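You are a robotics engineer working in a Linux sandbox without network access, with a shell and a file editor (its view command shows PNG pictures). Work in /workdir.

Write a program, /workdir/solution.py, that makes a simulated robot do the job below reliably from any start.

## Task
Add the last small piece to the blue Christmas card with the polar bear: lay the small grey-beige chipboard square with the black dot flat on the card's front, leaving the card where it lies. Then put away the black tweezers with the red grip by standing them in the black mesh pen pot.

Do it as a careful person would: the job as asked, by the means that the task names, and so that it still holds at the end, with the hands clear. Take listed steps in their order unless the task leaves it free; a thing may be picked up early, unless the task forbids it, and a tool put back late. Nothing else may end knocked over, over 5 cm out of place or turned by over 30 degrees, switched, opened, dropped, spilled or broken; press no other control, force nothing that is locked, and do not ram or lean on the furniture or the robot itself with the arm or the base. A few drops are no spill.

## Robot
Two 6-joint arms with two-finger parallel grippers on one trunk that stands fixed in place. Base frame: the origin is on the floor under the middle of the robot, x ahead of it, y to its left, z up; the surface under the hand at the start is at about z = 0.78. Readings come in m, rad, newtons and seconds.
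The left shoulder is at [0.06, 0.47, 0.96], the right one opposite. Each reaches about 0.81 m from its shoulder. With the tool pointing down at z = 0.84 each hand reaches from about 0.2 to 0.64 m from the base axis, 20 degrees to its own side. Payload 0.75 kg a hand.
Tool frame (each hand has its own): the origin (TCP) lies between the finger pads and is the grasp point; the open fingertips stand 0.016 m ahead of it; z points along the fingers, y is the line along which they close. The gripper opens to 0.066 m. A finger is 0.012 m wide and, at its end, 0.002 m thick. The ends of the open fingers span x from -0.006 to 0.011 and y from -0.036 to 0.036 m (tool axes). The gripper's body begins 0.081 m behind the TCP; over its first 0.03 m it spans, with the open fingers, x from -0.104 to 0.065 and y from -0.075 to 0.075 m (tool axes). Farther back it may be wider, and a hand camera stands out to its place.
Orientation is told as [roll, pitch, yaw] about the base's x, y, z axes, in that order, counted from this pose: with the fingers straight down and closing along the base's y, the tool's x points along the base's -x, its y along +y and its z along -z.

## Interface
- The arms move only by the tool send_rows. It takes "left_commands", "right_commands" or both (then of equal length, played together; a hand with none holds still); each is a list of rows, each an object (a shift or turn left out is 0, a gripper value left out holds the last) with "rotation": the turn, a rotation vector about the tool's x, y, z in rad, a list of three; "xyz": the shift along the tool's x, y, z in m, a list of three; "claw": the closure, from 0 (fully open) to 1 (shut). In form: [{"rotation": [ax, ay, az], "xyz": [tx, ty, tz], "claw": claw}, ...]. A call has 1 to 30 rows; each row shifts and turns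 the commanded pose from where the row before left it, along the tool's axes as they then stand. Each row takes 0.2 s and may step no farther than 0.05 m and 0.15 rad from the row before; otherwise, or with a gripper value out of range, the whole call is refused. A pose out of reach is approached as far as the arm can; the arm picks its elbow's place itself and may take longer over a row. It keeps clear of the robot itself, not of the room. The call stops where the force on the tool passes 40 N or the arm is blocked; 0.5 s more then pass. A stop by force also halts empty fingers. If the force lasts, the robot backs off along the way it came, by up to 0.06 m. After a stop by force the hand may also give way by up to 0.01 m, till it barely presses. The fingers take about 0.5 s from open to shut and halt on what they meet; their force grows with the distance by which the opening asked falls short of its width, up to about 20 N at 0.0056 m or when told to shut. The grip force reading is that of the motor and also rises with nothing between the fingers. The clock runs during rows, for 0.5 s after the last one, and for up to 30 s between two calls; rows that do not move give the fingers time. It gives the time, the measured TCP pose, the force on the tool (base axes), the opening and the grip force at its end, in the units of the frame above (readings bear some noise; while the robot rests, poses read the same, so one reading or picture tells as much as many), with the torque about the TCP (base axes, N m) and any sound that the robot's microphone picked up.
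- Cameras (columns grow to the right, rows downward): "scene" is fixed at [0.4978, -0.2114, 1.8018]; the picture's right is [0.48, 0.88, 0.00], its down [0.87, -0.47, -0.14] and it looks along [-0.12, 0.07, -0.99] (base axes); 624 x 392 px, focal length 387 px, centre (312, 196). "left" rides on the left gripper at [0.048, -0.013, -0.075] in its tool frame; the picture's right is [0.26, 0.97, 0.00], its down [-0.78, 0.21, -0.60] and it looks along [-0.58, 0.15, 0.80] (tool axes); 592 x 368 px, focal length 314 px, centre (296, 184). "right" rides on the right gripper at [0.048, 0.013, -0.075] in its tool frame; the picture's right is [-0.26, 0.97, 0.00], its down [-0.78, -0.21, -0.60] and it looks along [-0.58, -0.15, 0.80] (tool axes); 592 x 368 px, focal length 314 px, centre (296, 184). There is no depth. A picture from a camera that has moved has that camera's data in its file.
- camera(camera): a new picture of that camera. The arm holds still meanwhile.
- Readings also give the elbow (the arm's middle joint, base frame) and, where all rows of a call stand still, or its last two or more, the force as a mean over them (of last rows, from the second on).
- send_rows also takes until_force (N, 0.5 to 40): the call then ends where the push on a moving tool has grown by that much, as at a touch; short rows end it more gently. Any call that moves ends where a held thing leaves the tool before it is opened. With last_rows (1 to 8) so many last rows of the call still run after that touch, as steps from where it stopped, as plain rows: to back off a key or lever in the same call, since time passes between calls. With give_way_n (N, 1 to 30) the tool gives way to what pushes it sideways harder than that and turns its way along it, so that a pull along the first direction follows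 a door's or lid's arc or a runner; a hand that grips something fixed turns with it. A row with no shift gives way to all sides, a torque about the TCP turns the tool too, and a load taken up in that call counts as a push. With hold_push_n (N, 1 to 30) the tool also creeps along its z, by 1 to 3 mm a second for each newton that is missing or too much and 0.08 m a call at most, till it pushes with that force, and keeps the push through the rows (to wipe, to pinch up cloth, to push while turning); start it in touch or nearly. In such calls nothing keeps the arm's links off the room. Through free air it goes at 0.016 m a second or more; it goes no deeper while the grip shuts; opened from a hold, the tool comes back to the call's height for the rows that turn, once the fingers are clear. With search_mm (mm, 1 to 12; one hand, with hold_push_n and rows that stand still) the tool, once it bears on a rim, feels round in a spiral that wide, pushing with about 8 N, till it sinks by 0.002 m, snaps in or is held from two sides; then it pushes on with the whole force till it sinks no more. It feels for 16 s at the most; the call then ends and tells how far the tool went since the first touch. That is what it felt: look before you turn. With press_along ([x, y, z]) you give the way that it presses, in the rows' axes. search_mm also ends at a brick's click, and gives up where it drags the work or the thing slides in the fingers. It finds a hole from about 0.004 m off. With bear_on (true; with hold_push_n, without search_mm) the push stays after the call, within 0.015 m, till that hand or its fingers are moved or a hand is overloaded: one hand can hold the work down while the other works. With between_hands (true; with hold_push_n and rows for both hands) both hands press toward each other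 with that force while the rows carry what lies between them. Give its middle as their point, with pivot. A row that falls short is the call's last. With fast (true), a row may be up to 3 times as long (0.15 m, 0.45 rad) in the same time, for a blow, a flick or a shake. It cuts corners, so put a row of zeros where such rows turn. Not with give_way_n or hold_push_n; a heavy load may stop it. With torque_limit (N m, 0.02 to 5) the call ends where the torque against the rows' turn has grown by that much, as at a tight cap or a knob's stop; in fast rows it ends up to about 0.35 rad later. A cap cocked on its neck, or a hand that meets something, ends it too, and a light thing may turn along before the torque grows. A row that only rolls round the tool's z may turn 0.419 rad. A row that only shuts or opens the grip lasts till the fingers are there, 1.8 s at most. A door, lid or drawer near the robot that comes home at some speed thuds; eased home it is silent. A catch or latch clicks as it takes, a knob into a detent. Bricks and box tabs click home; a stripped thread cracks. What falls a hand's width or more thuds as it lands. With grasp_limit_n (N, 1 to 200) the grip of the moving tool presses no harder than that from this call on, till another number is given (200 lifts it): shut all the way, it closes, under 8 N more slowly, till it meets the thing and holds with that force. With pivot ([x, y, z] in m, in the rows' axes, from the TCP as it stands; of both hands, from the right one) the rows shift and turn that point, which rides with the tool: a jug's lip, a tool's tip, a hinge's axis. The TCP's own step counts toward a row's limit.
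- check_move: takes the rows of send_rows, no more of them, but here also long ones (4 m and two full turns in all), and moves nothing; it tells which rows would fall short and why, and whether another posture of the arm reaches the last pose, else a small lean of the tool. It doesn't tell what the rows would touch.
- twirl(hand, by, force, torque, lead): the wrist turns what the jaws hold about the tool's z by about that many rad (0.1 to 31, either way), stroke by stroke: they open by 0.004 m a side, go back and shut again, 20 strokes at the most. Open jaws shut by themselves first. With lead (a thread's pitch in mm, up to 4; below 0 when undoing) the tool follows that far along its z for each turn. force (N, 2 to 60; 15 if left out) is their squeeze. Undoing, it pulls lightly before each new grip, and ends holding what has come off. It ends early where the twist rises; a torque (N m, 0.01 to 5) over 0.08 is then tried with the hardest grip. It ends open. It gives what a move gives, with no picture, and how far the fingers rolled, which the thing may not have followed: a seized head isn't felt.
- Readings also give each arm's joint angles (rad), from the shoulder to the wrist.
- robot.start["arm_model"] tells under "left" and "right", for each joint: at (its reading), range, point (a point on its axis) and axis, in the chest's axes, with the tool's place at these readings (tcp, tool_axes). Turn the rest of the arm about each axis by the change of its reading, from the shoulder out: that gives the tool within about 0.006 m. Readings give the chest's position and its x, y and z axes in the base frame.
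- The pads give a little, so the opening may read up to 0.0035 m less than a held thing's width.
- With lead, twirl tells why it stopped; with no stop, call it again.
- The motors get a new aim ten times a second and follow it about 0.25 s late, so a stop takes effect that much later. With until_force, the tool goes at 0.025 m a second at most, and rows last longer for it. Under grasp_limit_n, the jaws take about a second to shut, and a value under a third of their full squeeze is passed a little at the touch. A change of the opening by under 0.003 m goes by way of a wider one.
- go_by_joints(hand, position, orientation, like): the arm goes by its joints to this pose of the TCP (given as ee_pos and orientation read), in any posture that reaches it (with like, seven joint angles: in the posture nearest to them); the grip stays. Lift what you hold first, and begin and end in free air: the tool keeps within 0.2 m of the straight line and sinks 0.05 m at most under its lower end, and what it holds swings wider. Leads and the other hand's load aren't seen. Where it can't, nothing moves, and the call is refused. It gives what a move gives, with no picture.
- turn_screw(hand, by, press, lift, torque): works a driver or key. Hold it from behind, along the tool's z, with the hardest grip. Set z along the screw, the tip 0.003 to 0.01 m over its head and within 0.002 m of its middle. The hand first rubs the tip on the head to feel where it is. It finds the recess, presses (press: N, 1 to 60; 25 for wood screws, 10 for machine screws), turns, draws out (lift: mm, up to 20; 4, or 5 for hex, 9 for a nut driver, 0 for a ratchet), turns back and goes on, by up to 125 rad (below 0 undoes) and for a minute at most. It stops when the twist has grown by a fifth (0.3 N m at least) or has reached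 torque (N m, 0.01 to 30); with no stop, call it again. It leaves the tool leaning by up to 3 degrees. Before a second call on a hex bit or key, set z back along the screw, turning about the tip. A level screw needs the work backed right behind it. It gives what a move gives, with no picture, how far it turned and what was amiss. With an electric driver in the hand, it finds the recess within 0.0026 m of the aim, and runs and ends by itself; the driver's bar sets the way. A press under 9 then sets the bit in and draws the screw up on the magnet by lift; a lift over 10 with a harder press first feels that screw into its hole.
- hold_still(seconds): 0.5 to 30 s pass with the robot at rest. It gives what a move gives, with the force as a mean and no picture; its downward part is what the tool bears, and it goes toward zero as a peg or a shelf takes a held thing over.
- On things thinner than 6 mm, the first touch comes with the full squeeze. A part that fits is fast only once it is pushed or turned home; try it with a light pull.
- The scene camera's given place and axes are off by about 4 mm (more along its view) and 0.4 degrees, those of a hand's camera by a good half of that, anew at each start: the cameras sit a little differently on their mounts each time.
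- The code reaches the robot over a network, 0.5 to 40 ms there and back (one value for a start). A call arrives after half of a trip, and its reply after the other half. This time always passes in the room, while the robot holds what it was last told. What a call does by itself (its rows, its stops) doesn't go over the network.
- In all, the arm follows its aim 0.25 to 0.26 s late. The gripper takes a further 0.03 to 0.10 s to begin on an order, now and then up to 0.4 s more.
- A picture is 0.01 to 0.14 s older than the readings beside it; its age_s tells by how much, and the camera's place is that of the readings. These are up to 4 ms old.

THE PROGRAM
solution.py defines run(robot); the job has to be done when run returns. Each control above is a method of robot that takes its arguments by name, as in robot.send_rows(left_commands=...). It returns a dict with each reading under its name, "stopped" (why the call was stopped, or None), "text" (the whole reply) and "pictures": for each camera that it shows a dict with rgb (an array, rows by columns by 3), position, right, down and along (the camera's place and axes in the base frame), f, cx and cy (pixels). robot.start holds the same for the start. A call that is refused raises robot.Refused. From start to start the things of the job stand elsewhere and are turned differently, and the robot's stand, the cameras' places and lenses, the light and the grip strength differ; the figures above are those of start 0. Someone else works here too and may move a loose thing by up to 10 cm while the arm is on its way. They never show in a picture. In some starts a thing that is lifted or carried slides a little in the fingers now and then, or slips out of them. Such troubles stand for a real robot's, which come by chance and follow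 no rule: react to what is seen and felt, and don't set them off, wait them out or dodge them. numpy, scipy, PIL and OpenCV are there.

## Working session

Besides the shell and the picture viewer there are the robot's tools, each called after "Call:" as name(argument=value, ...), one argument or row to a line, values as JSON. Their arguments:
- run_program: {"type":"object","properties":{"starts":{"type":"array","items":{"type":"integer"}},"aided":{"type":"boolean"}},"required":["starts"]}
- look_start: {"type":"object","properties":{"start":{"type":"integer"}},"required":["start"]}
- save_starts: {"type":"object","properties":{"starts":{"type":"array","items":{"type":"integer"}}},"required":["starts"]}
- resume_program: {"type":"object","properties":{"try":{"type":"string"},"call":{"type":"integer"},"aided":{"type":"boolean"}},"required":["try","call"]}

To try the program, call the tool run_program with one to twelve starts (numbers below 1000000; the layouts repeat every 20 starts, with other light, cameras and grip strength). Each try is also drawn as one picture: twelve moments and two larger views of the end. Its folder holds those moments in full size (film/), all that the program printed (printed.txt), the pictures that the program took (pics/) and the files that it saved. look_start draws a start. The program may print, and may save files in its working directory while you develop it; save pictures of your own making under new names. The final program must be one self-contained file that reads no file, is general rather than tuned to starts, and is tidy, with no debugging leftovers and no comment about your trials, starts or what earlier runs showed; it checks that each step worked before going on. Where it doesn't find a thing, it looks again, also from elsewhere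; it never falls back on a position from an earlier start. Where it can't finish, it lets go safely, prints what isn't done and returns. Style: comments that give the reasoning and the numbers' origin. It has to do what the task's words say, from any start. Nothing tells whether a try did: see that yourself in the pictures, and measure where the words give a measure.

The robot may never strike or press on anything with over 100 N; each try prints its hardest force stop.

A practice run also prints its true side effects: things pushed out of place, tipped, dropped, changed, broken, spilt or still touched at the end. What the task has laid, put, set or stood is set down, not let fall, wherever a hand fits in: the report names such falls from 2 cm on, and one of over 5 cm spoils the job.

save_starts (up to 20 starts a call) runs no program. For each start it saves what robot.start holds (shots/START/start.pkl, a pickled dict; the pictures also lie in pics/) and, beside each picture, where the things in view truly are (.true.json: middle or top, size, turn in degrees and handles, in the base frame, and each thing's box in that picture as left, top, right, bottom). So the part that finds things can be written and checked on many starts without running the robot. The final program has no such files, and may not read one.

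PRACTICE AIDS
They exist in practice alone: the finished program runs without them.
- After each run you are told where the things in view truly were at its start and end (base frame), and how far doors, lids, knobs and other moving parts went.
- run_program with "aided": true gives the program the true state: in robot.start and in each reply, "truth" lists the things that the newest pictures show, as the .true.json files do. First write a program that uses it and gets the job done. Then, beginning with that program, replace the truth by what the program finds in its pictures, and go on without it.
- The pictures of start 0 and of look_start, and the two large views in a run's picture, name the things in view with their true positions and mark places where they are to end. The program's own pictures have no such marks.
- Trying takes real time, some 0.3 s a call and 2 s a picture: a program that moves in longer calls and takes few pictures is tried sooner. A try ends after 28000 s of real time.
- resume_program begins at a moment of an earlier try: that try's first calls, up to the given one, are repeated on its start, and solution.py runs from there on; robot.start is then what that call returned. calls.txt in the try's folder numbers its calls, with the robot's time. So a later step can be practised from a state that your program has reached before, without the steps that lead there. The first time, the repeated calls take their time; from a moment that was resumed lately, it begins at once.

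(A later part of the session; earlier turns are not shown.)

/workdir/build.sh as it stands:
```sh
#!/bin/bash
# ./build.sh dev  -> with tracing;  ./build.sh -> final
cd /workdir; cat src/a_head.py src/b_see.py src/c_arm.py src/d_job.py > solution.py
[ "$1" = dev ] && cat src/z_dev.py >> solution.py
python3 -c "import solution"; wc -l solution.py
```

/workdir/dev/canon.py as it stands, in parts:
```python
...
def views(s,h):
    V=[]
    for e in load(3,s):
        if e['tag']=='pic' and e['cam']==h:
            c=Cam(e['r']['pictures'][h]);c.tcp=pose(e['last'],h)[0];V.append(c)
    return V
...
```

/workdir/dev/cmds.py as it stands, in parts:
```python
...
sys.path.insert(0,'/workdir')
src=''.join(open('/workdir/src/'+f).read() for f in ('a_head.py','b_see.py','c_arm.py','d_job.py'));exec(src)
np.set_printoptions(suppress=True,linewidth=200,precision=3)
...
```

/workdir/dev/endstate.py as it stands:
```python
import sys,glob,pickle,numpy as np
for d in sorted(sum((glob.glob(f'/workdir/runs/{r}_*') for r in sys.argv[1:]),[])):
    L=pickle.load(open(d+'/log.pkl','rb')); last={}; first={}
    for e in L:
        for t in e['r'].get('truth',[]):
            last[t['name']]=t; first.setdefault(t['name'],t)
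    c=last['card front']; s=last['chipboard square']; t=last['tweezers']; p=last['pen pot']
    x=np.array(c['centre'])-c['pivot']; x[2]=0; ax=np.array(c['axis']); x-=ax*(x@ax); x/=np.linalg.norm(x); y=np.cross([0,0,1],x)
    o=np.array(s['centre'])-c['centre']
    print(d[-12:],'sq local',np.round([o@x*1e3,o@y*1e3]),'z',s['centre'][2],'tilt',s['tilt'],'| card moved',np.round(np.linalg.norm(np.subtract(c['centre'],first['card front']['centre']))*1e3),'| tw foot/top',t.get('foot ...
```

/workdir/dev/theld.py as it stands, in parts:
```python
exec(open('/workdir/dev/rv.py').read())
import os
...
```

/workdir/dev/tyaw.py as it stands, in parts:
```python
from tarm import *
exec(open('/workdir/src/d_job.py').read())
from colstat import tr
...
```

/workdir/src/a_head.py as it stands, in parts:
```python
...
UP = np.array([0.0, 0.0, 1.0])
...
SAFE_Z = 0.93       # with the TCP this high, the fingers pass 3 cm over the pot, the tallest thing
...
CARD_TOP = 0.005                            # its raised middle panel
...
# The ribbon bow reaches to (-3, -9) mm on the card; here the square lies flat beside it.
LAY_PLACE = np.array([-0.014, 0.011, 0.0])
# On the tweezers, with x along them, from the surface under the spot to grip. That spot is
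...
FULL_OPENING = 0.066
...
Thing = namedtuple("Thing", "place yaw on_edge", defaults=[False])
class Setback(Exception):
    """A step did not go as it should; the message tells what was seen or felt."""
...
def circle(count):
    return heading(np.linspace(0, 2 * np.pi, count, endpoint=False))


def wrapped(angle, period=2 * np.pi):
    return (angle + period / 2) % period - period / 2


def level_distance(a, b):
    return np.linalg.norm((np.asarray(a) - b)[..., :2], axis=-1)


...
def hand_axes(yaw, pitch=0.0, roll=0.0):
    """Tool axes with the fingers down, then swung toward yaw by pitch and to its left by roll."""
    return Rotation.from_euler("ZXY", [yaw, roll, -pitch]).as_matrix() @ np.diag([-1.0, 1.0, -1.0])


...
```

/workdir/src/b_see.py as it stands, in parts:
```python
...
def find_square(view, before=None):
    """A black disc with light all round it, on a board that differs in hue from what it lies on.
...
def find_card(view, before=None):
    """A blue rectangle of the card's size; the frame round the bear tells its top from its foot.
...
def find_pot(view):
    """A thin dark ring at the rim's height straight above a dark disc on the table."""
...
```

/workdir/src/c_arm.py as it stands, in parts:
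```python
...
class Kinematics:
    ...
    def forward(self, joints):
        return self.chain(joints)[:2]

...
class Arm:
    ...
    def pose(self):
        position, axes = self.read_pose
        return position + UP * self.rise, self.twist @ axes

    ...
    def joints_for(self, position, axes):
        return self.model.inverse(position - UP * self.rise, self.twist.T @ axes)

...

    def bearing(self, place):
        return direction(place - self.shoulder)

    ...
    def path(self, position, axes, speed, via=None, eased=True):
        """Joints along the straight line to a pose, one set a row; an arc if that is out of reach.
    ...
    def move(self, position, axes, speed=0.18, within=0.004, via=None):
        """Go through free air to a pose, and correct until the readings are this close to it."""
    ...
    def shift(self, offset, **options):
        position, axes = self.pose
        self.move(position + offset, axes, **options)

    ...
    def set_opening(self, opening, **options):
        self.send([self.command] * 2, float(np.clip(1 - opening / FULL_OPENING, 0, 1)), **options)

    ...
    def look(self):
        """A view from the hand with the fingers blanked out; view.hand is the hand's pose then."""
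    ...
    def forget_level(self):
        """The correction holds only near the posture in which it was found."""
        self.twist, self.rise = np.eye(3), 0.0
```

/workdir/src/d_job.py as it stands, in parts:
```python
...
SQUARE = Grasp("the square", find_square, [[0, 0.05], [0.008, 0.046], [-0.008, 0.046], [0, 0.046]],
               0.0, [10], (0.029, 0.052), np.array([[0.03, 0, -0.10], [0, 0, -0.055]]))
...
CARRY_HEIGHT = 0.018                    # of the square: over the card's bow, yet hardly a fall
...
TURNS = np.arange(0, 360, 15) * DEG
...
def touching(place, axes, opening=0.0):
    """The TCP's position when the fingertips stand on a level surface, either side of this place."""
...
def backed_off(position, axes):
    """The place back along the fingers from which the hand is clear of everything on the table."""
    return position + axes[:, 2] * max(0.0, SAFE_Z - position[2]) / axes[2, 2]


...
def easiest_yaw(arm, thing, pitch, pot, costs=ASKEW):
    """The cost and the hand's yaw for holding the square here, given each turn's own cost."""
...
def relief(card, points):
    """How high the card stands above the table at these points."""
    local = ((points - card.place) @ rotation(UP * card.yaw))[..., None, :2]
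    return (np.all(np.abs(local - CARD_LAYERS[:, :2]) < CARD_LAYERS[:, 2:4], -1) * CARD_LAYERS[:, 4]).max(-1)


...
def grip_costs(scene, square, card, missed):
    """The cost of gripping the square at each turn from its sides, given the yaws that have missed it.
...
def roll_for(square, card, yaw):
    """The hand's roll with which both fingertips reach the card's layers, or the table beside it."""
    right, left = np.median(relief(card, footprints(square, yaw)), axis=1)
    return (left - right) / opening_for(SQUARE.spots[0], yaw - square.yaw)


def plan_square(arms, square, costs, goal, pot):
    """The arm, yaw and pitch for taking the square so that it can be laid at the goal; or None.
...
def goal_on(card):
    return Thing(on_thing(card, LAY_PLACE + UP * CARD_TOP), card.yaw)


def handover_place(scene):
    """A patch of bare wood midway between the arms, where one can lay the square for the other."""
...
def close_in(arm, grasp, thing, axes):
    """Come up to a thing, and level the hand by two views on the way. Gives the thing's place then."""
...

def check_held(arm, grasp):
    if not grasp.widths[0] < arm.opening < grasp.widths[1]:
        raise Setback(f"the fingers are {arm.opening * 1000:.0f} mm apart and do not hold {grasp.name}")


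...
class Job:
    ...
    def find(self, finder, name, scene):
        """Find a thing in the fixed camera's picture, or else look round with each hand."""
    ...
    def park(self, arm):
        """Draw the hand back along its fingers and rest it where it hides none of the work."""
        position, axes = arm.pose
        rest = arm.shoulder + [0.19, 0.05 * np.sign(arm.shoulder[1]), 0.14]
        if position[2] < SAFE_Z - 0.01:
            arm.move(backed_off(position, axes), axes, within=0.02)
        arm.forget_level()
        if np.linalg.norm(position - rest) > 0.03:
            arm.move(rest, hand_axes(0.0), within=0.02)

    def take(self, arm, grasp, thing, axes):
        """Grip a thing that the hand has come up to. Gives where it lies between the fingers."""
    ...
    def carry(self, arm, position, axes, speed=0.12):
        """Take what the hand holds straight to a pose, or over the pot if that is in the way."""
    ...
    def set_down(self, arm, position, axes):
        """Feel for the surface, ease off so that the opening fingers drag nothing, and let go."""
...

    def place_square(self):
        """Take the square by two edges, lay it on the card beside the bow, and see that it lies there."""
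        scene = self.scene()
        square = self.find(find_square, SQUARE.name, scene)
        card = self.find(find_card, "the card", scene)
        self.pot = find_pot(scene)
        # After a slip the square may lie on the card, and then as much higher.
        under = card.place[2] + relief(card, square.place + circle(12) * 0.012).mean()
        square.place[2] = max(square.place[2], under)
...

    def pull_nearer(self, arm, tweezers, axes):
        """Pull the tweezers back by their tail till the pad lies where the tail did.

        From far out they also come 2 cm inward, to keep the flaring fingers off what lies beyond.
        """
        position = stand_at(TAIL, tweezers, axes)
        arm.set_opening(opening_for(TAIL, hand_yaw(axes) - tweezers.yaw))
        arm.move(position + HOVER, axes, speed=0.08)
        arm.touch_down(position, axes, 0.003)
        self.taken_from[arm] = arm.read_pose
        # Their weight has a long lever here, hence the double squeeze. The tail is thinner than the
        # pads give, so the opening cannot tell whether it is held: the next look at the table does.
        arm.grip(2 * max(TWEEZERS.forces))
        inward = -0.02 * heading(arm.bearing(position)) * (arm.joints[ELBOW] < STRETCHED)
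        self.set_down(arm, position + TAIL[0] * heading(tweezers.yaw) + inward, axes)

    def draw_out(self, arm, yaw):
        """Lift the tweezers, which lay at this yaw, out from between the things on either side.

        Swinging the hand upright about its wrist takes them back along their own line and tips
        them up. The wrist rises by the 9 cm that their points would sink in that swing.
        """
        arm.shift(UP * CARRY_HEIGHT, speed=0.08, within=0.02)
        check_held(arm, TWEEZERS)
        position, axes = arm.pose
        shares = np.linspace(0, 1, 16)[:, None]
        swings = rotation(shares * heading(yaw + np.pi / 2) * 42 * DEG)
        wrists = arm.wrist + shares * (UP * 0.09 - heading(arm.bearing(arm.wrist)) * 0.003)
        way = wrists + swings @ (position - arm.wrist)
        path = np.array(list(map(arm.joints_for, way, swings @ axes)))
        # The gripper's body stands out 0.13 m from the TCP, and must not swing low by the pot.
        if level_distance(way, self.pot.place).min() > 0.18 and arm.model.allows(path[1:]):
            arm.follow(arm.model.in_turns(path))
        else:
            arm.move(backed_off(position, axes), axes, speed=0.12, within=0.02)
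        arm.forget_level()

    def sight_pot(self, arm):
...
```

```bash
cd /workdir && python3 - <<'E'
import sys
sys.path.insert(0,'/workdir/dev'); from sub import sub
s=open('/workdir/src/d_job.py').read()
old=s[s.index("    def place_square(self):"):s.index("    def pull_nearer(")]
new='''    def pick_square(self, scene, card):
        """Take the square by two edges and lift it.

        Gives the arm, the hand's pitch, and where the square has to change hands, if it has to.
        """
        square = self.find(find_square, SQUARE.name, scene)
        # After a slip the square may lie on the card, and then as much higher.
        under = card.place[2] + relief(card, square.place + circle(12) * 0.012).mean()
        square.place[2] = max(square.place[2], under)
        costs = grip_costs(scene, square, card, self.missed)
        plan, handover = plan_square(self.arms, square, costs, goal_on(card), self.pot), None
        if plan is None:
            handover = handover_place(scene)
            plan = plan_square(self.arms, square, costs, handover, self.pot)
        if plan is None:
            raise Setback("the square is out of reach")
        arm, yaw, pitch = plan
        seen = close_in(arm, SQUARE, square, hand_axes(yaw, pitch))
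        # The hand's camera tells the square's turn far better; the hand keeps near its plan.
        square = Thing(square.place, seen.yaw)
        costs = grip_costs(scene, square, card, self.missed) + np.abs(wrapped(seen.yaw + TURNS - yaw))
        yaw = easiest_yaw(arm, seen, pitch, self.pot, costs)[1]
        self.missed.append(yaw)
        self.take(arm, SQUARE, seen, hand_axes(yaw, pitch, roll_for(square, card, yaw)))
        self.missed.clear()
        arm.shift(UP * (CARRY_HEIGHT + CARD_TOP), speed=0.05)
        return arm, pitch, handover

    def carry_square(self, arm, pitch, goal):
        """Hold the square level over a goal. Gives the hand's axes there."""
        check_held(arm, SQUARE)
        axes = hand_axes(easiest_yaw(arm, goal, pitch, self.pot)[1], pitch)
        self.carry(arm, touching(goal.place, axes) + UP * CARRY_HEIGHT, axes)
        check_held(arm, SQUARE)
        return axes

    def place_square(self):
        """Lay the square on the card beside the bow, and see that it lies there."""
        scene = self.scene()
        card = self.find(find_card, "the card", scene)
        self.pot = find_pot(scene)
        arm, pitch, handover = self.pick_square(scene, card)
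        if handover:
            axes = self.carry_square(arm, pitch, handover)
            self.set_down(arm, touching(handover.place, axes), axes)
            raise Setback("the square has to change hands")
        for _ in range(4):
            axes = self.carry_square(arm, pitch, goal_on(card))
            view = arm.look()
            before, card = card, find_card(view, card)
            if card is None:
                raise Setback("the card is no longer under the hand")
            goal = goal_on(card)
            # If the card has been moved, the hand looks again from over its new place.
            if level_distance(goal.place, goal_on(before).place) < 0.015:
                break
        else:
            raise Setback("the card shows at another place each time")
        # The square may have slid off the middle of the fingertips.
        tips = Thing(arm.pose[0] - touching(0, arm.pose[1]), 0.0)
        slide = (find_square(view, tips) or tips).place - tips.place
        self.set_down(arm, touching(goal.place - slide, axes), axes)
        arm.set_opening(FULL_OPENING)
        arm.move(touching(goal.place, axes) + axes @ SQUARE.views[0], axes)
        view = arm.look()
        square, card = find_square(view, goal), find_card(view, card)
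        # Within 15 mm of its place, the square is wholly on the card however it is turned.
        if not (square and card and level_distance(square.place, goal_on(card).place) < 0.015):
            raise Setback("the square does not lie at its place on the card")

'''
sub('d_job.py',[(old,new),
("""        position, axes = arm.pose
        rest = arm.shoulder + [0.19, 0.05 * np.sign(arm.shoulder[1]), 0.14]
        if position[2] < SAFE_Z - 0.01:
            arm.move(backed_off(position, axes), axes, within=0.02)
        arm.forget_level()
        if np.linalg.norm(position - rest) > 0.03:
""","""        rest = arm.shoulder + [0.19, 0.05 * np.sign(arm.shoulder[1]), 0.14]
        back_off(arm)
        arm.forget_level()
        if np.linalg.norm(arm.pose[0] - rest) > 0.03:
"""),
("""        else:
            arm.move(backed_off(position, axes), axes, speed=0.12, within=0.02)
""","""        else:
            back_off(arm, speed=0.12)
"""),
("""def check_held(arm, grasp):
""",'''def back_off(arm, **options):
    """Draw the hand back along its fingers, as nearly as its joints allow, till it is clear of the table."""
    position, axes = arm.pose
    if position[2] < SAFE_Z - 0.01:
        arm.move(*arm.within_reach(backed_off(position, axes), axes), within=0.02, **options)


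def check_held(arm, grasp):
'''),
('''"""Draw the hand back along its fingers and rest it where it hides none of the work."""''','''"""Rest the hand where it hides none of the work."""'''),
])
sub('c_arm.py',[("""    def bearing(self, place):
""",'''    def within_reach(self, position, axes):
        """This pose, with each joint that it would take past a limit held a little short of that."""
        joints = np.clip(self.joints_for(position, axes), *(self.model.limits + [0.01, -0.01]).T)
        position, axes = self.model.forward(joints)
        return position + UP * self.rise, self.twist @ axes

    def bearing(self, place):
''')])
E
python3 dev/endstate.py 060 064 067 068 076 | cut -c1-75 | awk '{print $1,$4,$5,$6,$7,$8,$9,$10,$11}' | tr '\n' ';' | cut -c1-3500
```

```text
060_start182 [-17. 8.] z 0.785 tilt 0 | card;060_start183 [-22. 15.] z 0.785 tilt 0 | card;060_start184 [-18. 7.] z 0.785 tilt 0 | card;060_start185 [-29. 11.] z 0.785 tilt 0 | card;060_start186 [-11. 12.] z 0.785 tilt 0 | card;060_start187 [-4. 13.] z 0.785 tilt 0 | card;060_start188 [-15. 9.] z 0.785 tilt 0 | card;060_start189 [-17. 11.] z 0.785 tilt 0 | card;060_start190 [-13. 13.] z 0.785 tilt 0 | card;060_start191 [-15. 9.] z 0.785 tilt 0 | card;060_start192 [-14. 11.] z 0.785 tilt 0 | card;060_start193 [-12. 13.] z 0.785 tilt 0 | card;064_start194 [-10. 7.] z 0.785 tilt 1 | card;064_start195 [-23. 11.] z 0.785 tilt 0 | card;064_start196 [-14. 13.] z 0.785 tilt 0 | card;064_start197 [-7. 10.] z 0.785 tilt 0 | card;064_start198 [-12. 19.] z 0.785 tilt 0 | card;064_start199 [-16. 13.] z 0.785 tilt 0 | card;064_start200 [-12. 10.] z 0.785 tilt 0 | card;064_start201 [-15. 9.] z 0.785 tilt 0 | card;064_start202 [-14. 15.] z 0.785 tilt 0 | card;064_start203 [-10. 10.] z 0.785 tilt 0 | card;064_start204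 [-11. 10.] z 0.785 tilt 0 | card;064_start205 [-29. 9.] z 0.785 tilt 0 | card;067_start206 [-10. 11.] z 0.785 tilt 0 | card;067_start207 [-9. 12.] z 0.785 tilt 0 | card;067_start208 [-18. 7.] z 0.785 tilt 0 | card;067_start209 [-13. 17.] z 0.785 tilt 0 | card;067_start210 [-13. 8.] z 0.785 tilt 0 | card;067_start211 [-14. 13.] z 0.785 tilt 0 | card;067_start212 [-14. 13.] z 0.785 tilt 0 | card;067_start213 [-14. 10.] z 0.785 tilt 0 | card;067_start214 [-15. 9.] z 0.785 tilt 0 | card;067_start215 [-18. 12.] z 0.785 tilt 0 | card;067_start216 [-15. 17.] z 0.785 tilt 0 | card;067_start217 [-12. 11.] z 0.785 tilt 0 | card;068_start207 [-11. 8.] z 0.785 tilt 1 | card;068_start208 [-23. 7.] z 0.785 tilt 0 | card;068_start209 [-17. 12.] z 0.785 tilt 0 | card;068_start218 [-12. 13.] z 0.785 tilt 0 | card;068_start219 [-13. 14.] z 0.785 tilt 0 | card;068_start220 [-11. 9.] z 0.785 tilt 0 | card;068_start221 [-14. 12.] z 0.785 tilt 0 | card;068_start222 [-18. 9.] z 0.785 tilt 0 | card;068_start223 [-21. 12.] z 0.785 tilt 0 | card;068_start224 [-16. 11.] z 0.785 tilt 0 | card;068_start225 [-12. 11.] z 0.785 tilt 0 | card;068_start226 [-9. 10.] z 0.785 tilt 0 | card;076_start227 [-11. 8.] z 0.785 tilt 1 | card;076_start228 [-13. 10.] z 0.785 tilt 0 | card;076_start229 [-20. 13.] z 0.785 tilt 0 | card;076_start230 [-29. -37.] z 0.784 tilt 6 | card;076_start231 [-18. 17.] z 0.785 tilt 0 | card;076_start232 [-16. 13.] z 0.785 tilt 0 | card;076_start233 [-12. 13.] z 0.785 tilt 0 | card;076_start234 [-15. 10.] z 0.785 tilt 0 | card;076_start235 [-17. 11.] z 0.785 tilt 0 | card;076_start236 [-15. 14.] z 0.785 tilt 0 | card;076_start237 [-6. 18.] z 0.785 tilt 0 | card;076_start238 [-12. 10.] z 0.785 tilt 0 | card;
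```

```bash
cd /workdir && sed -i 's/LAY_PLACE = np.array(\[-0.014, 0.011, 0.0\])/LAY_PLACE = np.array([-0.015, 0.013, 0.0])/' src/a_head.py && ./build.sh dev; cat src/z_card.py >> solution.py
```

```text
1578 solution.py
```

Call:
run_program(
  starts=[228,230,236,238],
  aided=true,
)

```text
start 228: the program ran to its end; ended at 621 s after 411 calls; force stops 0; side effects: none; picture: runs/079_start228/film.png
truly, at the start (base frame, m): chipboard square middle [0.402, 0.107, 0.781], turned 41.0 degrees; tweezers middle [0.688, -0.189, 0.791], turned -99.0 degrees; pen pot middle [0.449, -0.304, 0.829], turned -33.0 degrees; ribbon bow middle [0.432, -0.081, 0.783], turned to -4.5 degrees (shut -9.0, open 60.0); ribbon bow middle [0.422, -0.11, 0.786], turned to -0.0 degrees (shut -4.0, open 60.0); card front middle [0.401, -0.133, 0.782], turned to -0.0 degrees (shut 0.0, open 172.0); wax pick middle [0.587, 0.013, 0.79], turned 99.0 degrees; pointed paper snowflake middle [0.608, -0.33, 0.786], turned -82.0 degrees; pick cap middle [0.641, -0.23, 0.791], turned 69.0 degrees
truly, at the end (base frame, m): chipboard square middle [0.406, -0.139, 0.785], turned -44.0 degrees; tweezers middle [0.688, -0.189, 0.791], turned -99.0 degrees; pen pot middle [0.449, -0.304, 0.829], turned -33.0 degrees
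truly, parts that move: ribbon bow turns from -9 (shut) to 60 (open) degrees: -4.5 at the start, -4.5 to -4.5 on the way, -4.5 at the end; ribbon bow turns from -4 (shut) to 60 (open) degrees: -0 at the start, -0 to -0 on the way, -0 at the end; card front turns from 0 (shut) to 172 (open) degrees: -0 at the start, -0 to -0 on the way, -0 at the end; tweezer grip turns from 0 (shut) to 4 (open) degrees: -0 at the start, -0 to -0 on the way, -0 at the end; sequin box lid turns from 0 (shut) to 150 (open) degrees: -0 at the start, -0 to -0 on the way, -0 at the end; ribbon bow turns from -9 (shut) to 60 (open) degrees: -3.5 at the start, -3.5 to -3.5 on the way, -3.5 at the end; ribbon bow turns from -4 (shut) to 60 (open) degrees: 0.1 at the start, 0.1 to 0.1 on the way, 0.1 at the end; ribbon bow turns from -9 (shut) to 60 (open) degrees: -3.5 at the start, -3.5 to -3.5 on the way, -3.5 at the end
CASE #29 (68,-23) y-30 z0.783 t5 ok=True setbacks=0 card 4mm -0deg -> (-11,18) y1 z0.785 t0
CASE #91 (-15,-36) y-2 z0.788 t16 ok=True setbacks=0 card 6mm -2deg -> (-12,16) y9 z0.785 t0
CASE #147 (36,21) y28 z0.785 t2 ok=True setbacks=0 card 7mm -4deg -> (-13,15) y6 z0.785 t0
CASE #203 (5,-37) y-39 z0.789 t4 ok=True setbacks=0 card 1mm 3deg -> (-12,17) y-5 z0.785 t0
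CASE #263 (1,39) y-37 z0.784 t7 ok=True setbacks=0 card 3mm 2deg -> (-13,17) y-4 z0.785 t0
CASE #318 (46,-23) y-23 z0.784 t0 ok=True setbacks=0 card 4mm -2deg -> (-14,17) y4 z0.785 t0
CASE #376 (51,54) y23 z0.783 t5 ok=True setbacks=0 card 1mm 1deg -> (-14,14) y-3 z0.785 t0

start 230: the program ran to its end; ended at 1130 s after 761 calls; force stops 0; side effects: card was pushed out of place; picture: runs/079_start230/film.png
truly, at the start (base frame, m): chipboard square middle [0.378, 0.258, 0.781], turned 107.0 degrees; tweezers middle [0.688, -0.139, 0.791], turned -99.0 degrees; pen pot middle [0.428, -0.351, 0.829], turned -8.0 degrees; ribbon bow middle [0.331, 0.124, 0.783], turned to -4.5 degrees (shut -9.0, open 60.0); ribbon bow middle [0.357, 0.107, 0.786], turned to -0.0 degrees (shut -4.0, open 60.0); card front middle [0.373, 0.081, 0.782], turned to -0.0 degrees (shut 0.0, open 172.0); wax pick middle [0.587, 0.063, 0.79], turned 99.0 degrees; pointed paper snowflake middle [0.608, -0.28, 0.786], turned -82.0 degrees; feathery paper snowflake middle [0.637, -0.132, 0.786], turned -72.0 degrees; pick cap middle [0.641, -0.18, 0.791], turned 69.0 degrees; pointed paper snowflake middle [0.661, -0.178, 0.786], turned -70.0 degrees
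truly, at the end (base frame, m): chipboard square middle [0.268, -0.149, 0.785], turned 0.0 degrees; tweezers middle [0.688, -0.139, 0.791], turned -99.0 degrees; pen pot middle [0.428, -0.351, 0.829], turned -8.0 degrees; card offcut middle [0.525, 0.644, 0.784], turned -95.0 degrees; card offcut middle [0.525, 0.668, 0.784], turned -91.0 degrees; scrap tray middle [0.525, 0.68, 0.792], turned -90.0 degrees
truly, parts that move: ribbon bow turns from -9 (shut) to 60 (open) degrees: -4.5 at the start, -4.5 to -4.5 on the way, -4.5 at the end; ribbon bow turns from -4 (shut) to 60 (open) degrees: -0 at the start, -0 to -0 on the way, -0 at the end; card front turns from 0 (shut) to 172 (open) degrees: -0 at the start, -0 to 11.2 on the way, -0 at the end; tweezer grip turns from 0 (shut) to 4 (open) degrees: -0 at the start, -0 to -0 on the way, -0 at the end; ribbon bow turns from -4 (shut) to 60 (open) degrees: 0.3 at the start, -3.4 to 0.4 on the way, -3.4 at the end; ribbon bow turns from -9 (shut) to 60 (open) degrees: -4.5 at the start, -4.5 to -4.2 on the way, -4.2 at the end; ribbon bow turns from -4 (shut) to 60 (open) degrees: 0.5 at the start, 0.5 to 0.5 on the way, 0.5 at the end; ribbon bow turns from -9 (shut) to 60 (open) degrees: -4.5 at the start, -4.5 to -4.5 on the way, -4.5 at the end
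CASE #58 (54,44) y33 z0.783 t6 ok=True setbacks=1 card 3mm 0deg -> (-14,14) y4 z0.785 t0
CASE #147 (20,-75) y13 z0.784 t11 ok=True setbacks=0 card 2mm -0deg -> (-10,12) y0 z0.785 t0
CASE #202 (-7,-74) y-18 z0.784 t9 ok=True setbacks=0 card 2mm -1deg -> (-12,14) y2 z0.785 t0
CASE #259 (18,-44) y40 z0.787 t11 ok=True setbacks=2 card 24mm -7deg -> (-13,7) y6 z0.785 t1
CASE #413 (-36,-71) y-11 z0.781 t2 ok=False setbacks=4 card 9mm 5deg -> (-58,-69) y-30 z0.781 t2
CASE #590 (-68,-163) y-0 z0.781 t0 ok=True setbacks=0 card 1mm 1deg -> (-10,18) y0 z0.785 t0
CASE #724 (-74,53) y7 z0.783 t7 ok=True setbacks=0 card 4mm -1deg -> (-8,19) y2 z0.785 t0

start 236: the program ran to its end; ended at 1026 s after 641 calls; force stops 0; side effects: none; picture: runs/079_start236/film.png
truly, at the start (base frame, m): chipboard square middle [0.395, 0.216, 0.781], turned 119.0 degrees; tweezers middle [0.688, -0.139, 0.791], turned -99.0 degrees; pen pot middle [0.413, -0.351, 0.829], turned 176.0 degrees; card front middle [0.403, 0.032, 0.782], turned to -0.0 degrees (shut 0.0, open 172.0); ribbon bow middle [0.428, 0.013, 0.786], turned to -0.0 degrees (shut -4.0, open 60.0); ribbon bow middle [0.457, 0.005, 0.783], turned to -4.5 degrees (shut -9.0, open 60.0); pointed paper snowflake middle [0.608, -0.28, 0.786], turned -82.0 degrees; wax pick middle [0.587, 0.063, 0.79], turned 99.0 degrees; pick cap middle [0.641, -0.18, 0.791], turned 69.0 degrees; feathery paper snowflake middle [0.637, -0.132, 0.786], turned -72.0 degrees; pointed paper snowflake middle [0.661, -0.178, 0.786], turned -70.0 degrees
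truly, at the end (base frame, m): chipboard square middle [0.392, 0.026, 0.785], turned 59.0 degrees; christmas card middle [0.412, 0.037, 0.78], turned 154.0 degrees; tweezers middle [0.688, -0.139, 0.791], turned -99.0 degrees; pen pot middle [0.413, -0.351, 0.829], turned 176.0 degrees; card offcut middle [0.525, 0.644, 0.784], turned -95.0 degrees; card offcut middle [0.525, 0.668, 0.784], turned -91.0 degrees; scrap tray middle [0.525, 0.68, 0.792], turned -90.0 degrees
truly, parts that move: card front turns from 0 (shut) to 172 (open) degrees: -0 at the start, -0 to -0 on the way, -0 at the end; ribbon bow turns from -4 (shut) to 60 (open) degrees: -0 at the start, -0 to -0 on the way, 0 at the end; ribbon bow turns from -9 (shut) to 60 (open) degrees: -4.5 at the start, -4.5 to -4.2 on the way, -4.2 at the end; tweezer grip turns from 0 (shut) to 4 (open) degrees: -0 at the start, -0 to -0 on the way, -0 at the end; sequin box lid turns from 0 (shut) to 150 (open) degrees: -0 at the start, -0 to -0 on the way, -0 at the end; ribbon bow turns from -4 (shut) to 60 (open) degrees: 0.1 at the start, 0.1 to 0.1 on the way, 0.1 at the end; ribbon bow turns from -4 (shut) to 60 (open) degrees: 0.2 at the start, 0.2 to 0.4 on the way, 0.4 at the end; ribbon bow turns from -9 (shut) to 60 (open) degrees: -4.4 at the start, -4.4 to -4.1 on the way, -4.2 at the end
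CASE #56 (30,27) y-19 z0.785 t2 ok=True setbacks=0 card 4mm -1deg -> (-15,15) y-1 z0.785 t0
CASE #181 (-26,-37) y20 z0.787 t12 ok=True setbacks=0 card 1mm 0deg -> (-18,12) y-3 z0.785 t0
CASE #238 (63,66) y-30 z0.782 t2 ok=True setbacks=0 card 0mm 0deg -> (-17,14) y-0 z0.785 t0
CASE #332 (-8,-56) y-18 z0.787 t19 ok=True setbacks=1 card 1mm 0deg -> (-13,19) y-1 z0.785 t0
CASE #400 (41,-11) y-13 z0.784 t1 ok=True setbacks=1 card 6mm 2deg -> (-14,11) y-2 z0.785 t0
CASE #519 (25,-36) y40 z0.787 t8 ok=True setbacks=0 card 3mm 2deg -> (-20,12) y-4 z0.785 t0
CASE #576 (-54,14) y-32 z0.785 t5 ok=True setbacks=1 card 5mm 4deg -> (-17,14) y-5 z0.785 t0

start 238: the program ran to its end; ended at 969 s after 627 calls; force stops 0; side effects: none; picture: runs/079_start238/film.png
truly, at the start (base frame, m): chipboard square middle [0.408, 0.212, 0.781], turned -2.0 degrees; tweezers middle [0.688, -0.189, 0.791], turned -99.0 degrees; pen pot middle [0.365, -0.4, 0.829], turned -131.0 degrees; ribbon bow middle [0.34, 0.003, 0.783], turned to -4.5 degrees (shut -9.0, open 60.0); ribbon bow middle [0.37, 0.005, 0.786], turned to -0.0 degrees (shut -4.0, open 60.0); card front middle [0.399, -0.006, 0.782], turned to -0.0 degrees (shut 0.0, open 172.0); pointed paper snowflake middle [0.608, -0.33, 0.786], turned -82.0 degrees; pick cap middle [0.641, -0.229, 0.791], turned 69.0 degrees; feathery paper snowflake middle [0.637, -0.182, 0.786], turned -72.0 degrees; wax pick middle [0.587, 0.013, 0.79], turned 99.0 degrees; pointed paper snowflake middle [0.661, -0.228, 0.786], turned -70.0 degrees; tweezer grip middle [0.686, -0.196, 0.796], turned to -0.0 degrees (shut 0.0, open 4.0)
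truly, at the end (base frame, m): chipboard square middle [0.433, 0.007, 0.785], turned -19.0 degrees; tweezers middle [0.688, -0.189, 0.791], turned -99.0 degrees; pen pot middle [0.365, -0.4, 0.829], turned -131.0 degrees; card offcut middle [0.525, 0.594, 0.784], turned -95.0 degrees; card offcut middle [0.525, 0.618, 0.784], turned -91.0 degrees; scrap tray middle [0.525, 0.63, 0.792], turned -90.0 degrees; card offcut middle [0.525, 0.642, 0.784], turned -87.0 degrees
truly, parts that move: ribbon bow turns from -9 (shut) to 60 (open) degrees: -4.5 at the start, -4.5 to -4.3 on the way, -4.4 at the end; ribbon bow turns from -4 (shut) to 60 (open) degrees: -0 at the start, -1 to -0 on the way, -1 at the end; card front turns from 0 (shut) to 172 (open) degrees: -0 at the start, -0 to -0 on the way, -0 at the end; tweezer grip turns from 0 (shut) to 4 (open) degrees: -0 at the start, -0 to -0 on the way, -0 at the end; sequin box lid turns from 0 (shut) to 150 (open) degrees: -0 at the start, -0 to -0 on the way, -0 at the end; ribbon bow turns from -4 (shut) to 60 (open) degrees: -1 at the start, -1 to -1 on the way, -1 at the end; ribbon bow turns from -9 (shut) to 60 (open) degrees: -4.3 at the start, -4.5 to -4.2 on the way, -4.5 at the end; ribbon bow turns from -4 (shut) to 60 (open) degrees: -1.9 at the start, -2.5 to -1.8 on the way, -2.5 at the end
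CASE #90 (7,-17) y40 z0.787 t6 ok=True setbacks=0 card 2mm 0deg -> (-10,9) y-1 z0.785 t0
CASE #151 (-17,-71) y-18 z0.783 t8 ok=True setbacks=1 card 6mm 1deg -> (-12,7) y-1 z0.785 t1
CASE #232 (29,-58) y-45 z0.785 t9 ok=True setbacks=0 card 9mm 1deg -> (-0,15) y-2 z0.785 t0
CASE #298 (2,-64) y-28 z0.786 t18 ok=True setbacks=0 card 7mm -0deg -> (-13,9) y3 z0.785 t0
CASE #353 (28,-47) y26 z0.786 t10 ok=True setbacks=3 card 11mm -1deg -> (-6,14) y0 z0.785 t0
CASE #530 (38,-63) y30 z0.784 t7 ok=True setbacks=0 card 2mm 1deg -> (-2,14) y-1 z0.785 t0
CASE #594 (-9,17) y-37 z0.785 t0 ok=True setbacks=0 card 7mm -5deg -> (-12,14) y3 z0.785 t0
```

```bash
cd /workdir && grep -h "Setback\|CASE" runs/079_start{230,236,238}/trace.txt | cut -c1-90 | grep -v "setbacks=0"; sed -n '/CASE #259/,/CASE #590/p' runs/079_start230/trace.txt | grep "Setback\|chipb\|level\|grip\|touch" | sed -e 's/deg \[[^]]*\]//' -e 's/F \[[^]]*\]//' | cut -c1-190 | head -70
```

```text
Setback: stopped in row 22 (left hand): the held thing left the tool; the commanded pose i
Setback: stopped in row 16 (left hand): the held thing left the tool; the commanded pose i
CASE #58 (54,44) y33 z0.783 t6 ok=True setbacks=1 card 3mm 0deg -> (-14,14) y4 z0.785 t0
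Setback: the fingers are 19 mm apart and do not hold the square
Setback: stopped in row 2 (left hand): the held thing left the tool; the commanded pose is
CASE #259 (18,-44) y40 z0.787 t11 ok=True setbacks=2 card 24mm -7deg -> (-13,7) y6 z0.785 
Setback: stopped in row 5 (left hand): the held thing left the tool; the commanded pose is
Setback: the left hand cannot reach [ 0.437 -0.06   0.819]
Setback: the left hand cannot reach [ 0.448 -0.044  0.825]
Setback: the left hand cannot reach [ 0.448 -0.046  0.825]
CASE #413 (-36,-71) y-11 z0.781 t2 ok=False setbacks=4 card 9mm 5deg -> (-58,-69) y-30 z0.
Setback: stopped in row 7 (left hand): the held thing left the tool; the commanded pose is
Setback: the card is no longer under the hand
Setback: stopped in row 4 (right hand): the held thing left the tool; the commanded pose i
Setback: stopped in row 3 (right hand): the held thing left the tool; the commanded pose i
Setback: stopped in row 5 (left hand): the held thing left the tool; the commanded pose is
Setback: stopped in row 4 (left hand): the held thing left the tool; the commanded pose is
Setback: stopped in row 4 (right hand): the held thing left the tool; the commanded pose i
Setback: the hand does not see the square at the same place as before
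Setback: stopped in row 9 (left hand): the held thing left the tool; the commanded pose is
Setback: too little of the table's texture shows to level the hand
CASE #332 (-8,-56) y-18 z0.787 t19 ok=True setbacks=1 card 1mm 0deg -> (-13,19) y-1 z0.785
Setback: the fingers are 0 mm apart and do not hold the square
CASE #400 (41,-11) y-13 z0.784 t1 ok=True setbacks=1 card 6mm 2deg -> (-14,11) y-2 z0.785 
Setback: stopped in row 8 (left hand): the held thing left the tool; the commanded pose is
Setback: stopped in row 4 (right hand): the held thing left the tool; the commanded pose i
CASE #576 (-54,14) y-32 z0.785 t5 ok=True setbacks=1 card 5mm 4deg -> (-17,14) y-5 z0.785 
Setback: stopped in row 10 (left hand): the held thing left the tool; the commanded pose i
Setback: stopped in row 10 (left hand): the held thing left the tool; the commanded pose i
Setback: the fingers are 0 mm apart and do not hold the square
CASE #151 (-17,-71) y-18 z0.783 t8 ok=True setbacks=1 card 6mm 1deg -> (-12,7) y-1 z0.785 
Setback: the fingers are 23 mm apart and do not hold the square
Setback: the fingers are 0 mm apart and do not hold the square
Setback: stopped in row 4 (right hand): the held thing left the tool; the commanded pose i
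CASE #353 (28,-47) y26 z0.786 t10 ok=True setbacks=3 card 11mm -1deg -> (-6,14) y0 z0.785 
#376(0) t562.4 l level twist [-2.9  0.6 -1.6] rise -1.8 w65.9/0.0  
#386(4) t575.9 l touch_down to [0.393  0.0563 0.802 ] err [ 0.4 -0.1 -4.2]   w50.4/0.0  chipboar[0.392, 0.049, 0.785] y-148.0 t1 card fro[0.376, 0.05, 0.782] yNone tNone
#391(4) t580.7 l move to [0.3966 0.0502 0.815 ] err [-1.7  0.7 -1.7]   w50.4/0.0  chipboar[0.391, 0.049, 0.785] y-148.0 t1
#396(2) t584.6 l touch_down to [0.3969 0.0509 0.802 ] err [-0.7  0.9  0.1]   w50.3/0.1  chipboar[0.393, 0.048, 0.785] y-148.0 t1 card fro[0.378, 0.048, 0.782] yNone tNone
#398(1) t587.0 l set_opening  w32.3/8.6  chipboar[0.397, 0.047, 0.785] y-147.0 t1 card fro[0.373, 0.046, 0.782] yNone tNone
#399(2) t587.9 l grip  w32.3/8.9  
#402(3) t591.7 l move to [0.3982 0.0542 0.8253] err [-1.5  2.1 -2.6]   w32.3/9.1  chipboar[0.395, 0.049, 0.806] y-147.0 t1 card fro[0.372, 0.046, 0.782] yNone tNone
#404(2) t595.7 l move to [0.3753 0.1287 0.819 ] err [-0.2  0.2 -1.4]   w32.3/9.5  chipboar[0.374, 0.122, 0.801] y-152.0 t0
#407(2) t598.5 l move to [0.3761 0.1317 0.809 ] err [-0.8  0.9  0.5]   w32.3/9.2  chipboar[0.373, 0.125, 0.793] y-165.0 t0
#408(1) t599.7 l set_opening  w55.4/0.0  chipboar[0.373, 0.125, 0.781] y-165.0 t2
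#419(0) t617.1 l level twist [-4.   0.1 -0.6] rise 2.2 w65.9/0.1  
#425(2) t625.8 l touch_down to [0.3769 0.1243 0.796 ] err [ 1.4 -2.   2.3]   w55.7/0.0  chipboar[0.374, 0.124, 0.781] y-165.0 t1 card fro[0.373, 0.045, 0.782] yNone tNone
#427(1) t628.6 l set_opening  w32.5/8.5  chipboar[0.376, 0.126, 0.781] y-180.0 t1 card fro[0.363, 0.045, 0.782] yNone tNone
#428(2) t629.5 l grip  w32.5/8.0  
#429(1) t631.6 l move to [0.3791 0.1227 0.8194] err [-1.4  0.1 -0.9]   w13.4/0.0 ! chipboar[0.375, 0.127, 0.781] y-180.0 t2
Setback: stopped in row 5 (left hand): the held thing left the tool; the commanded pose is now the measured one
#431(2) t633.5 l grip  w0.0/25.8  
#445(0) t656.2 l level twist [-4.6  0.5  0.9] rise 1.1 w65.9/0.1  
#455(2) t668.4 l touch_down to [0.3784 0.1268 0.796 ] err [1.5 0.1 1.3]   w50.5/1.2  chipboar[0.376, 0.127, 0.781] y-180.0 t1 card fro[0.364, 0.045, 0.782] yNone tNone
#457(1) t670.8 l set_opening  w32.3/9.4  chipboar[0.378, 0.128, 0.782] y-179.0 t1 card fro[0.366, 0.041, 0.782] yNone tNone
#458(2) t671.8 l grip  w32.3/8.9  
#459(1) t673.3 l move to [0.3808 0.1262 0.8193] err [1.4 0.  0.5]   w32.3/9.5  chipboar[0.379, 0.128, 0.805] y-180.0 t1 card fro[0.367, 0.04, 0.804] yNone tNone now8.7
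#460(1) t676.8 l move to [0.3772 0.036  0.819 ] err [-1.6  1.   0. ]   w32.3/9.3  chipboar[0.368, 0.038, 0.804] y-151.0 t2 card fro[0.4, -0.045, 0.803] yNone tNone now8.1
Setback: the left hand cannot reach [ 0.437 -0.06   0.819]
#462(1) t677.9 l grip  w32.3/9.4  
#463(1) t681.2 l move to [0.3799 0.1269 0.8142] err [-0.4 -0.3 -0.4]   w32.3/9.3  chipboar[0.376, 0.129, 0.799] y-179.0 t2 card fro[0.365, 0.041, 0.798] yNone tNone now6.2
#464(1) t682.6 l move to [0.3799 0.1269 0.8032] err [-0.7  1.  -1.1]   w32.3/9.8  chipboar[0.376, 0.13, 0.787] y-179.0 t2 card fro[0.364, 0.042, 0.785] yNone tNone now0.8
#466(2) t685.2 l touch_down to [0.3799 0.1269 0.7962] err [ 2.1 -0.9  0. ]   w32.3/9.5  chipboar[0.379, 0.128, 0.782] y-179.0 t1 card fro[0.365, 0.042, 0.782] yNone tNone
#467(1) t686.4 l move to [0.382  0.126  0.7972] err [ 0.   0.2 -0.5]   w32.3/9.3  chipboar[0.379, 0.129, 0.782] y-179.0 t1 card fro[0.365, 0.042, 0.782] yNone tNone now0.2
#468(1) t687.3 l set_opening  w41.4/0.1  chipboar[0.379, 0.129, 0.782] y-179.0 t2 card fro[0.365, 0.042, 0.782] yNone tNone
#478(0) t704.7 l level twist [-3.4 -0.2 -1.5] rise 1.9 w65.9/0.2  
#483(2) t712.8 l touch_down to [0.3825 0.1286 0.796 ] err [-1.1  0.4  1.9]   w49.7/0.1  
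#485(1) t715.0 l set_opening  w32.3/8.1  chipboar[0.38, 0.129, 0.781] y-179.0 t2 card fro[0.365, 0.041, 0.782] yNone tNone
#486(1) t715.9 l set_opening  w32.3/8.1  chipboar[0.38, 0.129, 0.782] y-179.0 t2
#486(2) t715.9 l grip  w32.3/8.1  
#487(1) t717.4 l move to [0.383  0.1276 0.8192] err [ 1.3 -0.9  1.9]   w32.3/8.6  chipboar[0.381, 0.127, 0.806] y-179.0 t2 card fro[0.366, 0.04, 0.806] yNone tNone now9.6
#488(1) t721.0 l move to [0.3797 0.0355 0.819 ] err [-0.1  1.7 -1.6]   w32.3/8.8  chipboar[0.373, 0.037, 0.803] y-145.0 t1 card fro[0.409, -0.044, 0.802] yNone tNone now7.7
#489(1) t721.0 l look  w32.3/8.8  chipboar[0.372, 0.037, 0.803] y-145.0 t1
Setback: the left hand cannot reach [ 0.448 -0.044  0.825]
#490(1) t722.1 l grip  w32.3/8.5  
#491(1) t725.6 l move to [0.3814 0.129  0.814 ] err [-3.3 -0.8 -1.6]   w32.3/8.9  chipboar[0.374, 0.129, 0.798] y-179.0 t1 card fro[0.36, 0.042, 0.797] yNone tNone now5.6
#493(2) t728.0 l move to [0.3814 0.129  0.803 ] err [ 0.1  0.6 -1.3]   w32.3/8.5  chipboar[0.378, 0.131, 0.787] y-179.0 t1 card fro[0.364, 0.043, 0.786] yNone tNone now1.3
#495(2) t730.5 l touch_down to [0.3814 0.129  0.796 ] err [-0.5  1.3  0.1]   w32.3/8.4  chipboar[0.377, 0.132, 0.782] y-179.0 t1 card fro[0.363, 0.044, 0.782] yNone tNone
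#496(1) t731.6 l move to [0.3809 0.1303 0.7971] err [-0.1  0.2  2.1]   w32.3/8.3  chipboar[0.377, 0.132, 0.785] y-179.0 t1 card fro[0.363, 0.043, 0.784] yNone tNone now0.4
#497(1) t732.8 l set_opening  w41.4/0.2  chipboar[0.377, 0.132, 0.781] y-179.0 t2 card fro[0.363, 0.043, 0.782] yNone tNone
#507(0) t750.2 l level twist [-3.5  0.2  0.6] rise 2.1 w65.9/0.0  
#517(2) t763.0 l touch_down to [0.3808 0.1316 0.796 ] err [ 0.4 -0.5  1.7]   w50.5/0.1  
#519(1) t765.8 l set_opening  w32.5/8.9  chipboar[0.378, 0.132, 0.782] y-179.0 t1
#520(2) t766.8 l grip  w32.5/9.1  
#521(1) t768.3 l move to [0.3811 0.1308 0.819 ] err [-1.1  0.1 -2.4]   w32.3/8.4  chipboar[0.377, 0.132, 0.803] y-179.0 t1 card fro[0.363, 0.043, 0.801] yNone tNone now7.2
#522(1) t771.9 l move to [0.3777 0.0355 0.819 ] err [0.1 1.2 0.4]   w32.3/8.6  chipboar[0.371, 0.037, 0.805] y-148.0 t0 card fro[0.406, -0.047, 0.802] yNone tNone now7.4
Setback: the left hand cannot reach [ 0.448 -0.046  0.825]
#524(1) t773.0 l set_opening  w32.3/8.8  chipboar[0.371, 0.036, 0.805] y-148.0 t0
#524(1) t773.0 l grip  w32.3/8.8  
#525(1) t776.5 l move to [0.3812 0.1311 0.8136] err [ 0.9 -2.  -0.7]   w32.3/9.4  chipboar[0.379, 0.13, 0.799] y-179.0 t1 card fro[0.365, 0.041, 0.798] yNone tNone now5.9
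#526(1) t777.9 l move to [0.3812 0.1311 0.8026] err [-1.3  1.  -1.9]   w32.3/8.6  chipboar[0.377, 0.133, 0.786] y-179.0 t1 card fro[0.363, 0.044, 0.785] yNone tNone now0.4
#528(2) t780.3 l touch_down to [0.3812 0.1311 0.7956] err [0.5 0.3 0.2]   w32.3/8.4  chipboar[0.379, 0.132, 0.782] y-179.0 t1 card fro[0.363, 0.044, 0.782] yNone tNone
#529(1) t781.4 l move to [0.3817 0.1314 0.7968] err [-0.3 -0.6  1.3]   w32.3/8.5  chipboar[0.378, 0.132, 0.784] y-179.0 t1 card fro[0.364, 0.043, 0.783] yNone tNone
#530(1) t782.6 l set_opening  w41.4/0.1  chipboar[0.378, 0.132, 0.781] y-179.0 t2 card fro[0.364, 0.043, 0.782] yNone tNone
#541(0) t800.9 l level twist [-4.   0.4  1.3] rise -0.0 w65.9/0.0  
#546(2) t809.4 l touch_down to [0.382  0.1324 0.796 ] err [-0.3 -0.6 -0. ]   w50.1/0.0  
#548(1) t811.6 l set_opening  w32.3/8.8  chipboar[0.38, 0.132, 0.782] y-178.0 t2
#549(2) t812.5 l grip  w32.3/8.4  
#550(1) t814.0 l move to [0.3833 0.1302 0.8203] err [ 1.4 -1.4  0.7]   w32.3/7.6  chipboar[0.381, 0.131, 0.805] y-178.0 t6 card fro[0.365, 0.043, 0.793] yNone tNone
#551(1) t817.4 l move to [0.3244 0.0383 0.819 ] err [-0.7  1.6  0.4]   w32.3/7.9  chipboar[0.315, 0.04, 0.803] y-148.0 t10 card fro[0.343, -0.044, 0.792] yNone tNone
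#553(1) t819.5 l move to [ 0.3203 -0.0463  0.819 ] err [ 1.8 64.7 -2.9]   w21.1/0.0 ! chipboar[0.318, 0.026, 0.781] y-162.0 t2 card fro[0.332, -0.065, 0.782] yNone tNone
Setback: stopped in row 7 (left hand): the held thing left the tool; the commanded pose is now the measured one
#555(2) t821.6 l grip  w0.4/0.1  
#570(0) t848.0 r level twist [ 3.   0.4 -3.2] rise -2.4 w65.9/0.0  
#578(4) t858.4 r touch_down to [0.3217 0.0215 0.7977] err [ 0.2  1.5 -4.7]   w50.0/0.0  
```

```bash
cd /workdir && grep -B12 -A25 "too little" runs/079_start236/trace.txt | sed -e 's/deg \[[^]]*\]//' -e 's/F \[[^]]*\]//' | cut -c1-110; grep -l "too little" runs/0[3-7]*/trace.txt; sed -n '/^def matches/,/^def xx/p;/^def level_error/,/^# ---/p' src/b_see.py | head -70
```

```text
#331(1) t516.7 r set_opening  w66.0/0.0  
    find_card [410.  46. 780.] y56.0
    find_pot [ 410. -346.  780.] y0.0
    find_square [452.7   9.7 780. ] y128.1
#334(1) t523.3 l move to [0.4223 0.0809 0.93  ] err [ 0.3 -0.8 -1.6]   w66.0/0.1  
#335(1) t524.7 l move to [0.4286 0.0663 0.8864] err [ 1.9 -0.9 -1.1]   w66.0/0.0  
#336(1) t524.7 l look  w66.0/0.0  
    find_square [451.    9.4 783.8] y129.5
#337(1) t526.3 l move to [0.444  0.0259 0.8544] err [-0.2 -0.   0.5]   w66.0/0.1  
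#338(1) t526.3 l look  w66.0/0.1  
    find_square [456.2   4.7 783.8] y132.0
#338(0) t526.3 l level twist [0. 0. 0.] rise 0.0 w66.0/0.1 ! 
Setback: too little of the table's texture shows to level the hand
#339(1) t528.3 l move to [0.4335 0.0511 0.93  ] err [-2.1 -4.5  4.3]   w66.0/0.0  
#340(1) t532.7 l move to [0.2501 0.52   1.1001] err [-6.2 -5.  -4.4]   w66.0/0.1  
    find_card [410.  46. 780.] y56.0
    find_pot [ 410. -346.  780.] y0.0
    find_square [452.6   9.8 780. ] y129.0
#342(1) t539.5 l move to [0.4039 0.07   0.93  ] err [ 0.6 -2.8 -2.3]   w66.0/0.0  
#343(1) t540.8 l move to [0.4139 0.0576 0.8864] err [-0.8 -1.8 -0.9]   w66.0/0.1  
#344(1) t540.8 l look  w66.0/0.1  
    find_square [456.3   4.1 783.8] y123.8
#345(1) t542.7 l move to [0.445  0.0181 0.8544] err [-1.2 -0.5  0.1]   w66.0/0.0  
#346(1) t542.7 l look  w66.0/0.0  
    find_square [458.4   4.4 783.8] y123.8
#346(0) t542.7 l level twist [-1.3 -0.8  2.6] rise 0.3 w66.0/0.0  
    find_square [460.5   3.3 783.8] y126.7
#347(1) t545.5 l set_opening  w51.0/0.2  
#349(2) t548.7 l move to [0.46   0.0018 0.8178] err [ 0.3 -0.2  0.6]   w51.0/0.0  
#350(1) t548.7 l look  w51.0/0.0  
    find_square [460.5   3.2 783.8] y127.1
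#354(4) t554.4 l touch_down to [0.4599 0.0016 0.8048] err [ 2.2 -1.  -4.2]   w51.0/0.0  chipboar[0.454, 0.001,
#355(1) t554.4 l look  w51.0/0.0  
    find_square [460.7   3.4 783.8] y143.2
#356(1) t556.5 l set_opening  w35.6/7.9  chipboar[0.455, 0.001, 0.787] y128.0 t18
#357(1) t557.4 l set_opening  w35.6/8.4  
#357(2) t557.4 l grip  w35.6/8.4  
#358(1) t559.2 l move to [0.4623 0.0002 0.8282] err [ 0.5 -1.2  1. ]   w35.6/7.9  chipboar[0.456, 0.0, 0.812] 
runs/079_start236/trace.txt
def level_error(views, pivots, places):
    """The turn and rise of the hand that make two views agree, which show one thing at these places."""
    # Unknowns and their likely sizes: the turn (the 2 to 6 degrees given), the rise, and the
    # far smaller turn and shift by which the error changes from one view to the other.
    spread = np.r_[[4 * DEG] * 3, 0.005, [0.25 * DEG] * 3, [0.0006] * 3]

    def corrected(x):
        return (views[0].moved(pivots[0], rotation(x[:3] + x[4:7]), UP * x[3] + x[7:]),
                views[1].moved(pivots[1], rotation(x[:3]), UP * x[3]))

    def misses(x, z, pixels_a, pixels_b, weights):
        a, b = corrected(x)
        return np.einsum("nij,nj->ni", weights, (a.on_level(pixels_a, z) - b.on_level(pixels_b, z))[:, :2])

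    def fitted(x, matches, trust):
        return least_squares(lambda x: np.r_[(misses(x, *matches) * trust).ravel(), x / spread], x,
                             x_scale=spread).x

    # The thing gives a first fit, close enough not to mistake a line of the mat's grid for the next.
    pixels = [view.project(place[None]) for view, place in zip(views, places)]
    x = fitted(np.zeros(10), (places[1][2], *pixels, np.eye(2)[None]), 1 / 0.0007)
    place = np.r_[places[1][:2], surface_under(views[0], places[0], 0.12)]
    for reach, tolerances in ((7, (2e-3, 1e-3, 4e-4)), (5, (4e-4, 2e-4)), (4, (2e-4, 1e-4))):
        matches = place[2], *match_texture(*corrected(x), place, reach)
        # Narrowing the tolerance sheds false matches and things that stand above the surface.
        for tolerance in tolerances:
            squares = (misses(x, *matches) ** 2).sum(1, keepdims=True)
            x = fitted(x, matches, tolerance / (tolerance ** 2 + squares))
    # By chance, at most one match in seven would come within 0.3 mm in a search of 2 mm.
    if np.mean(squares < 0.0003 ** 2) < 0.25:
        raise Setback("two pictures of the table do not agree")
    return rotation(x[:3]), x[3]
```

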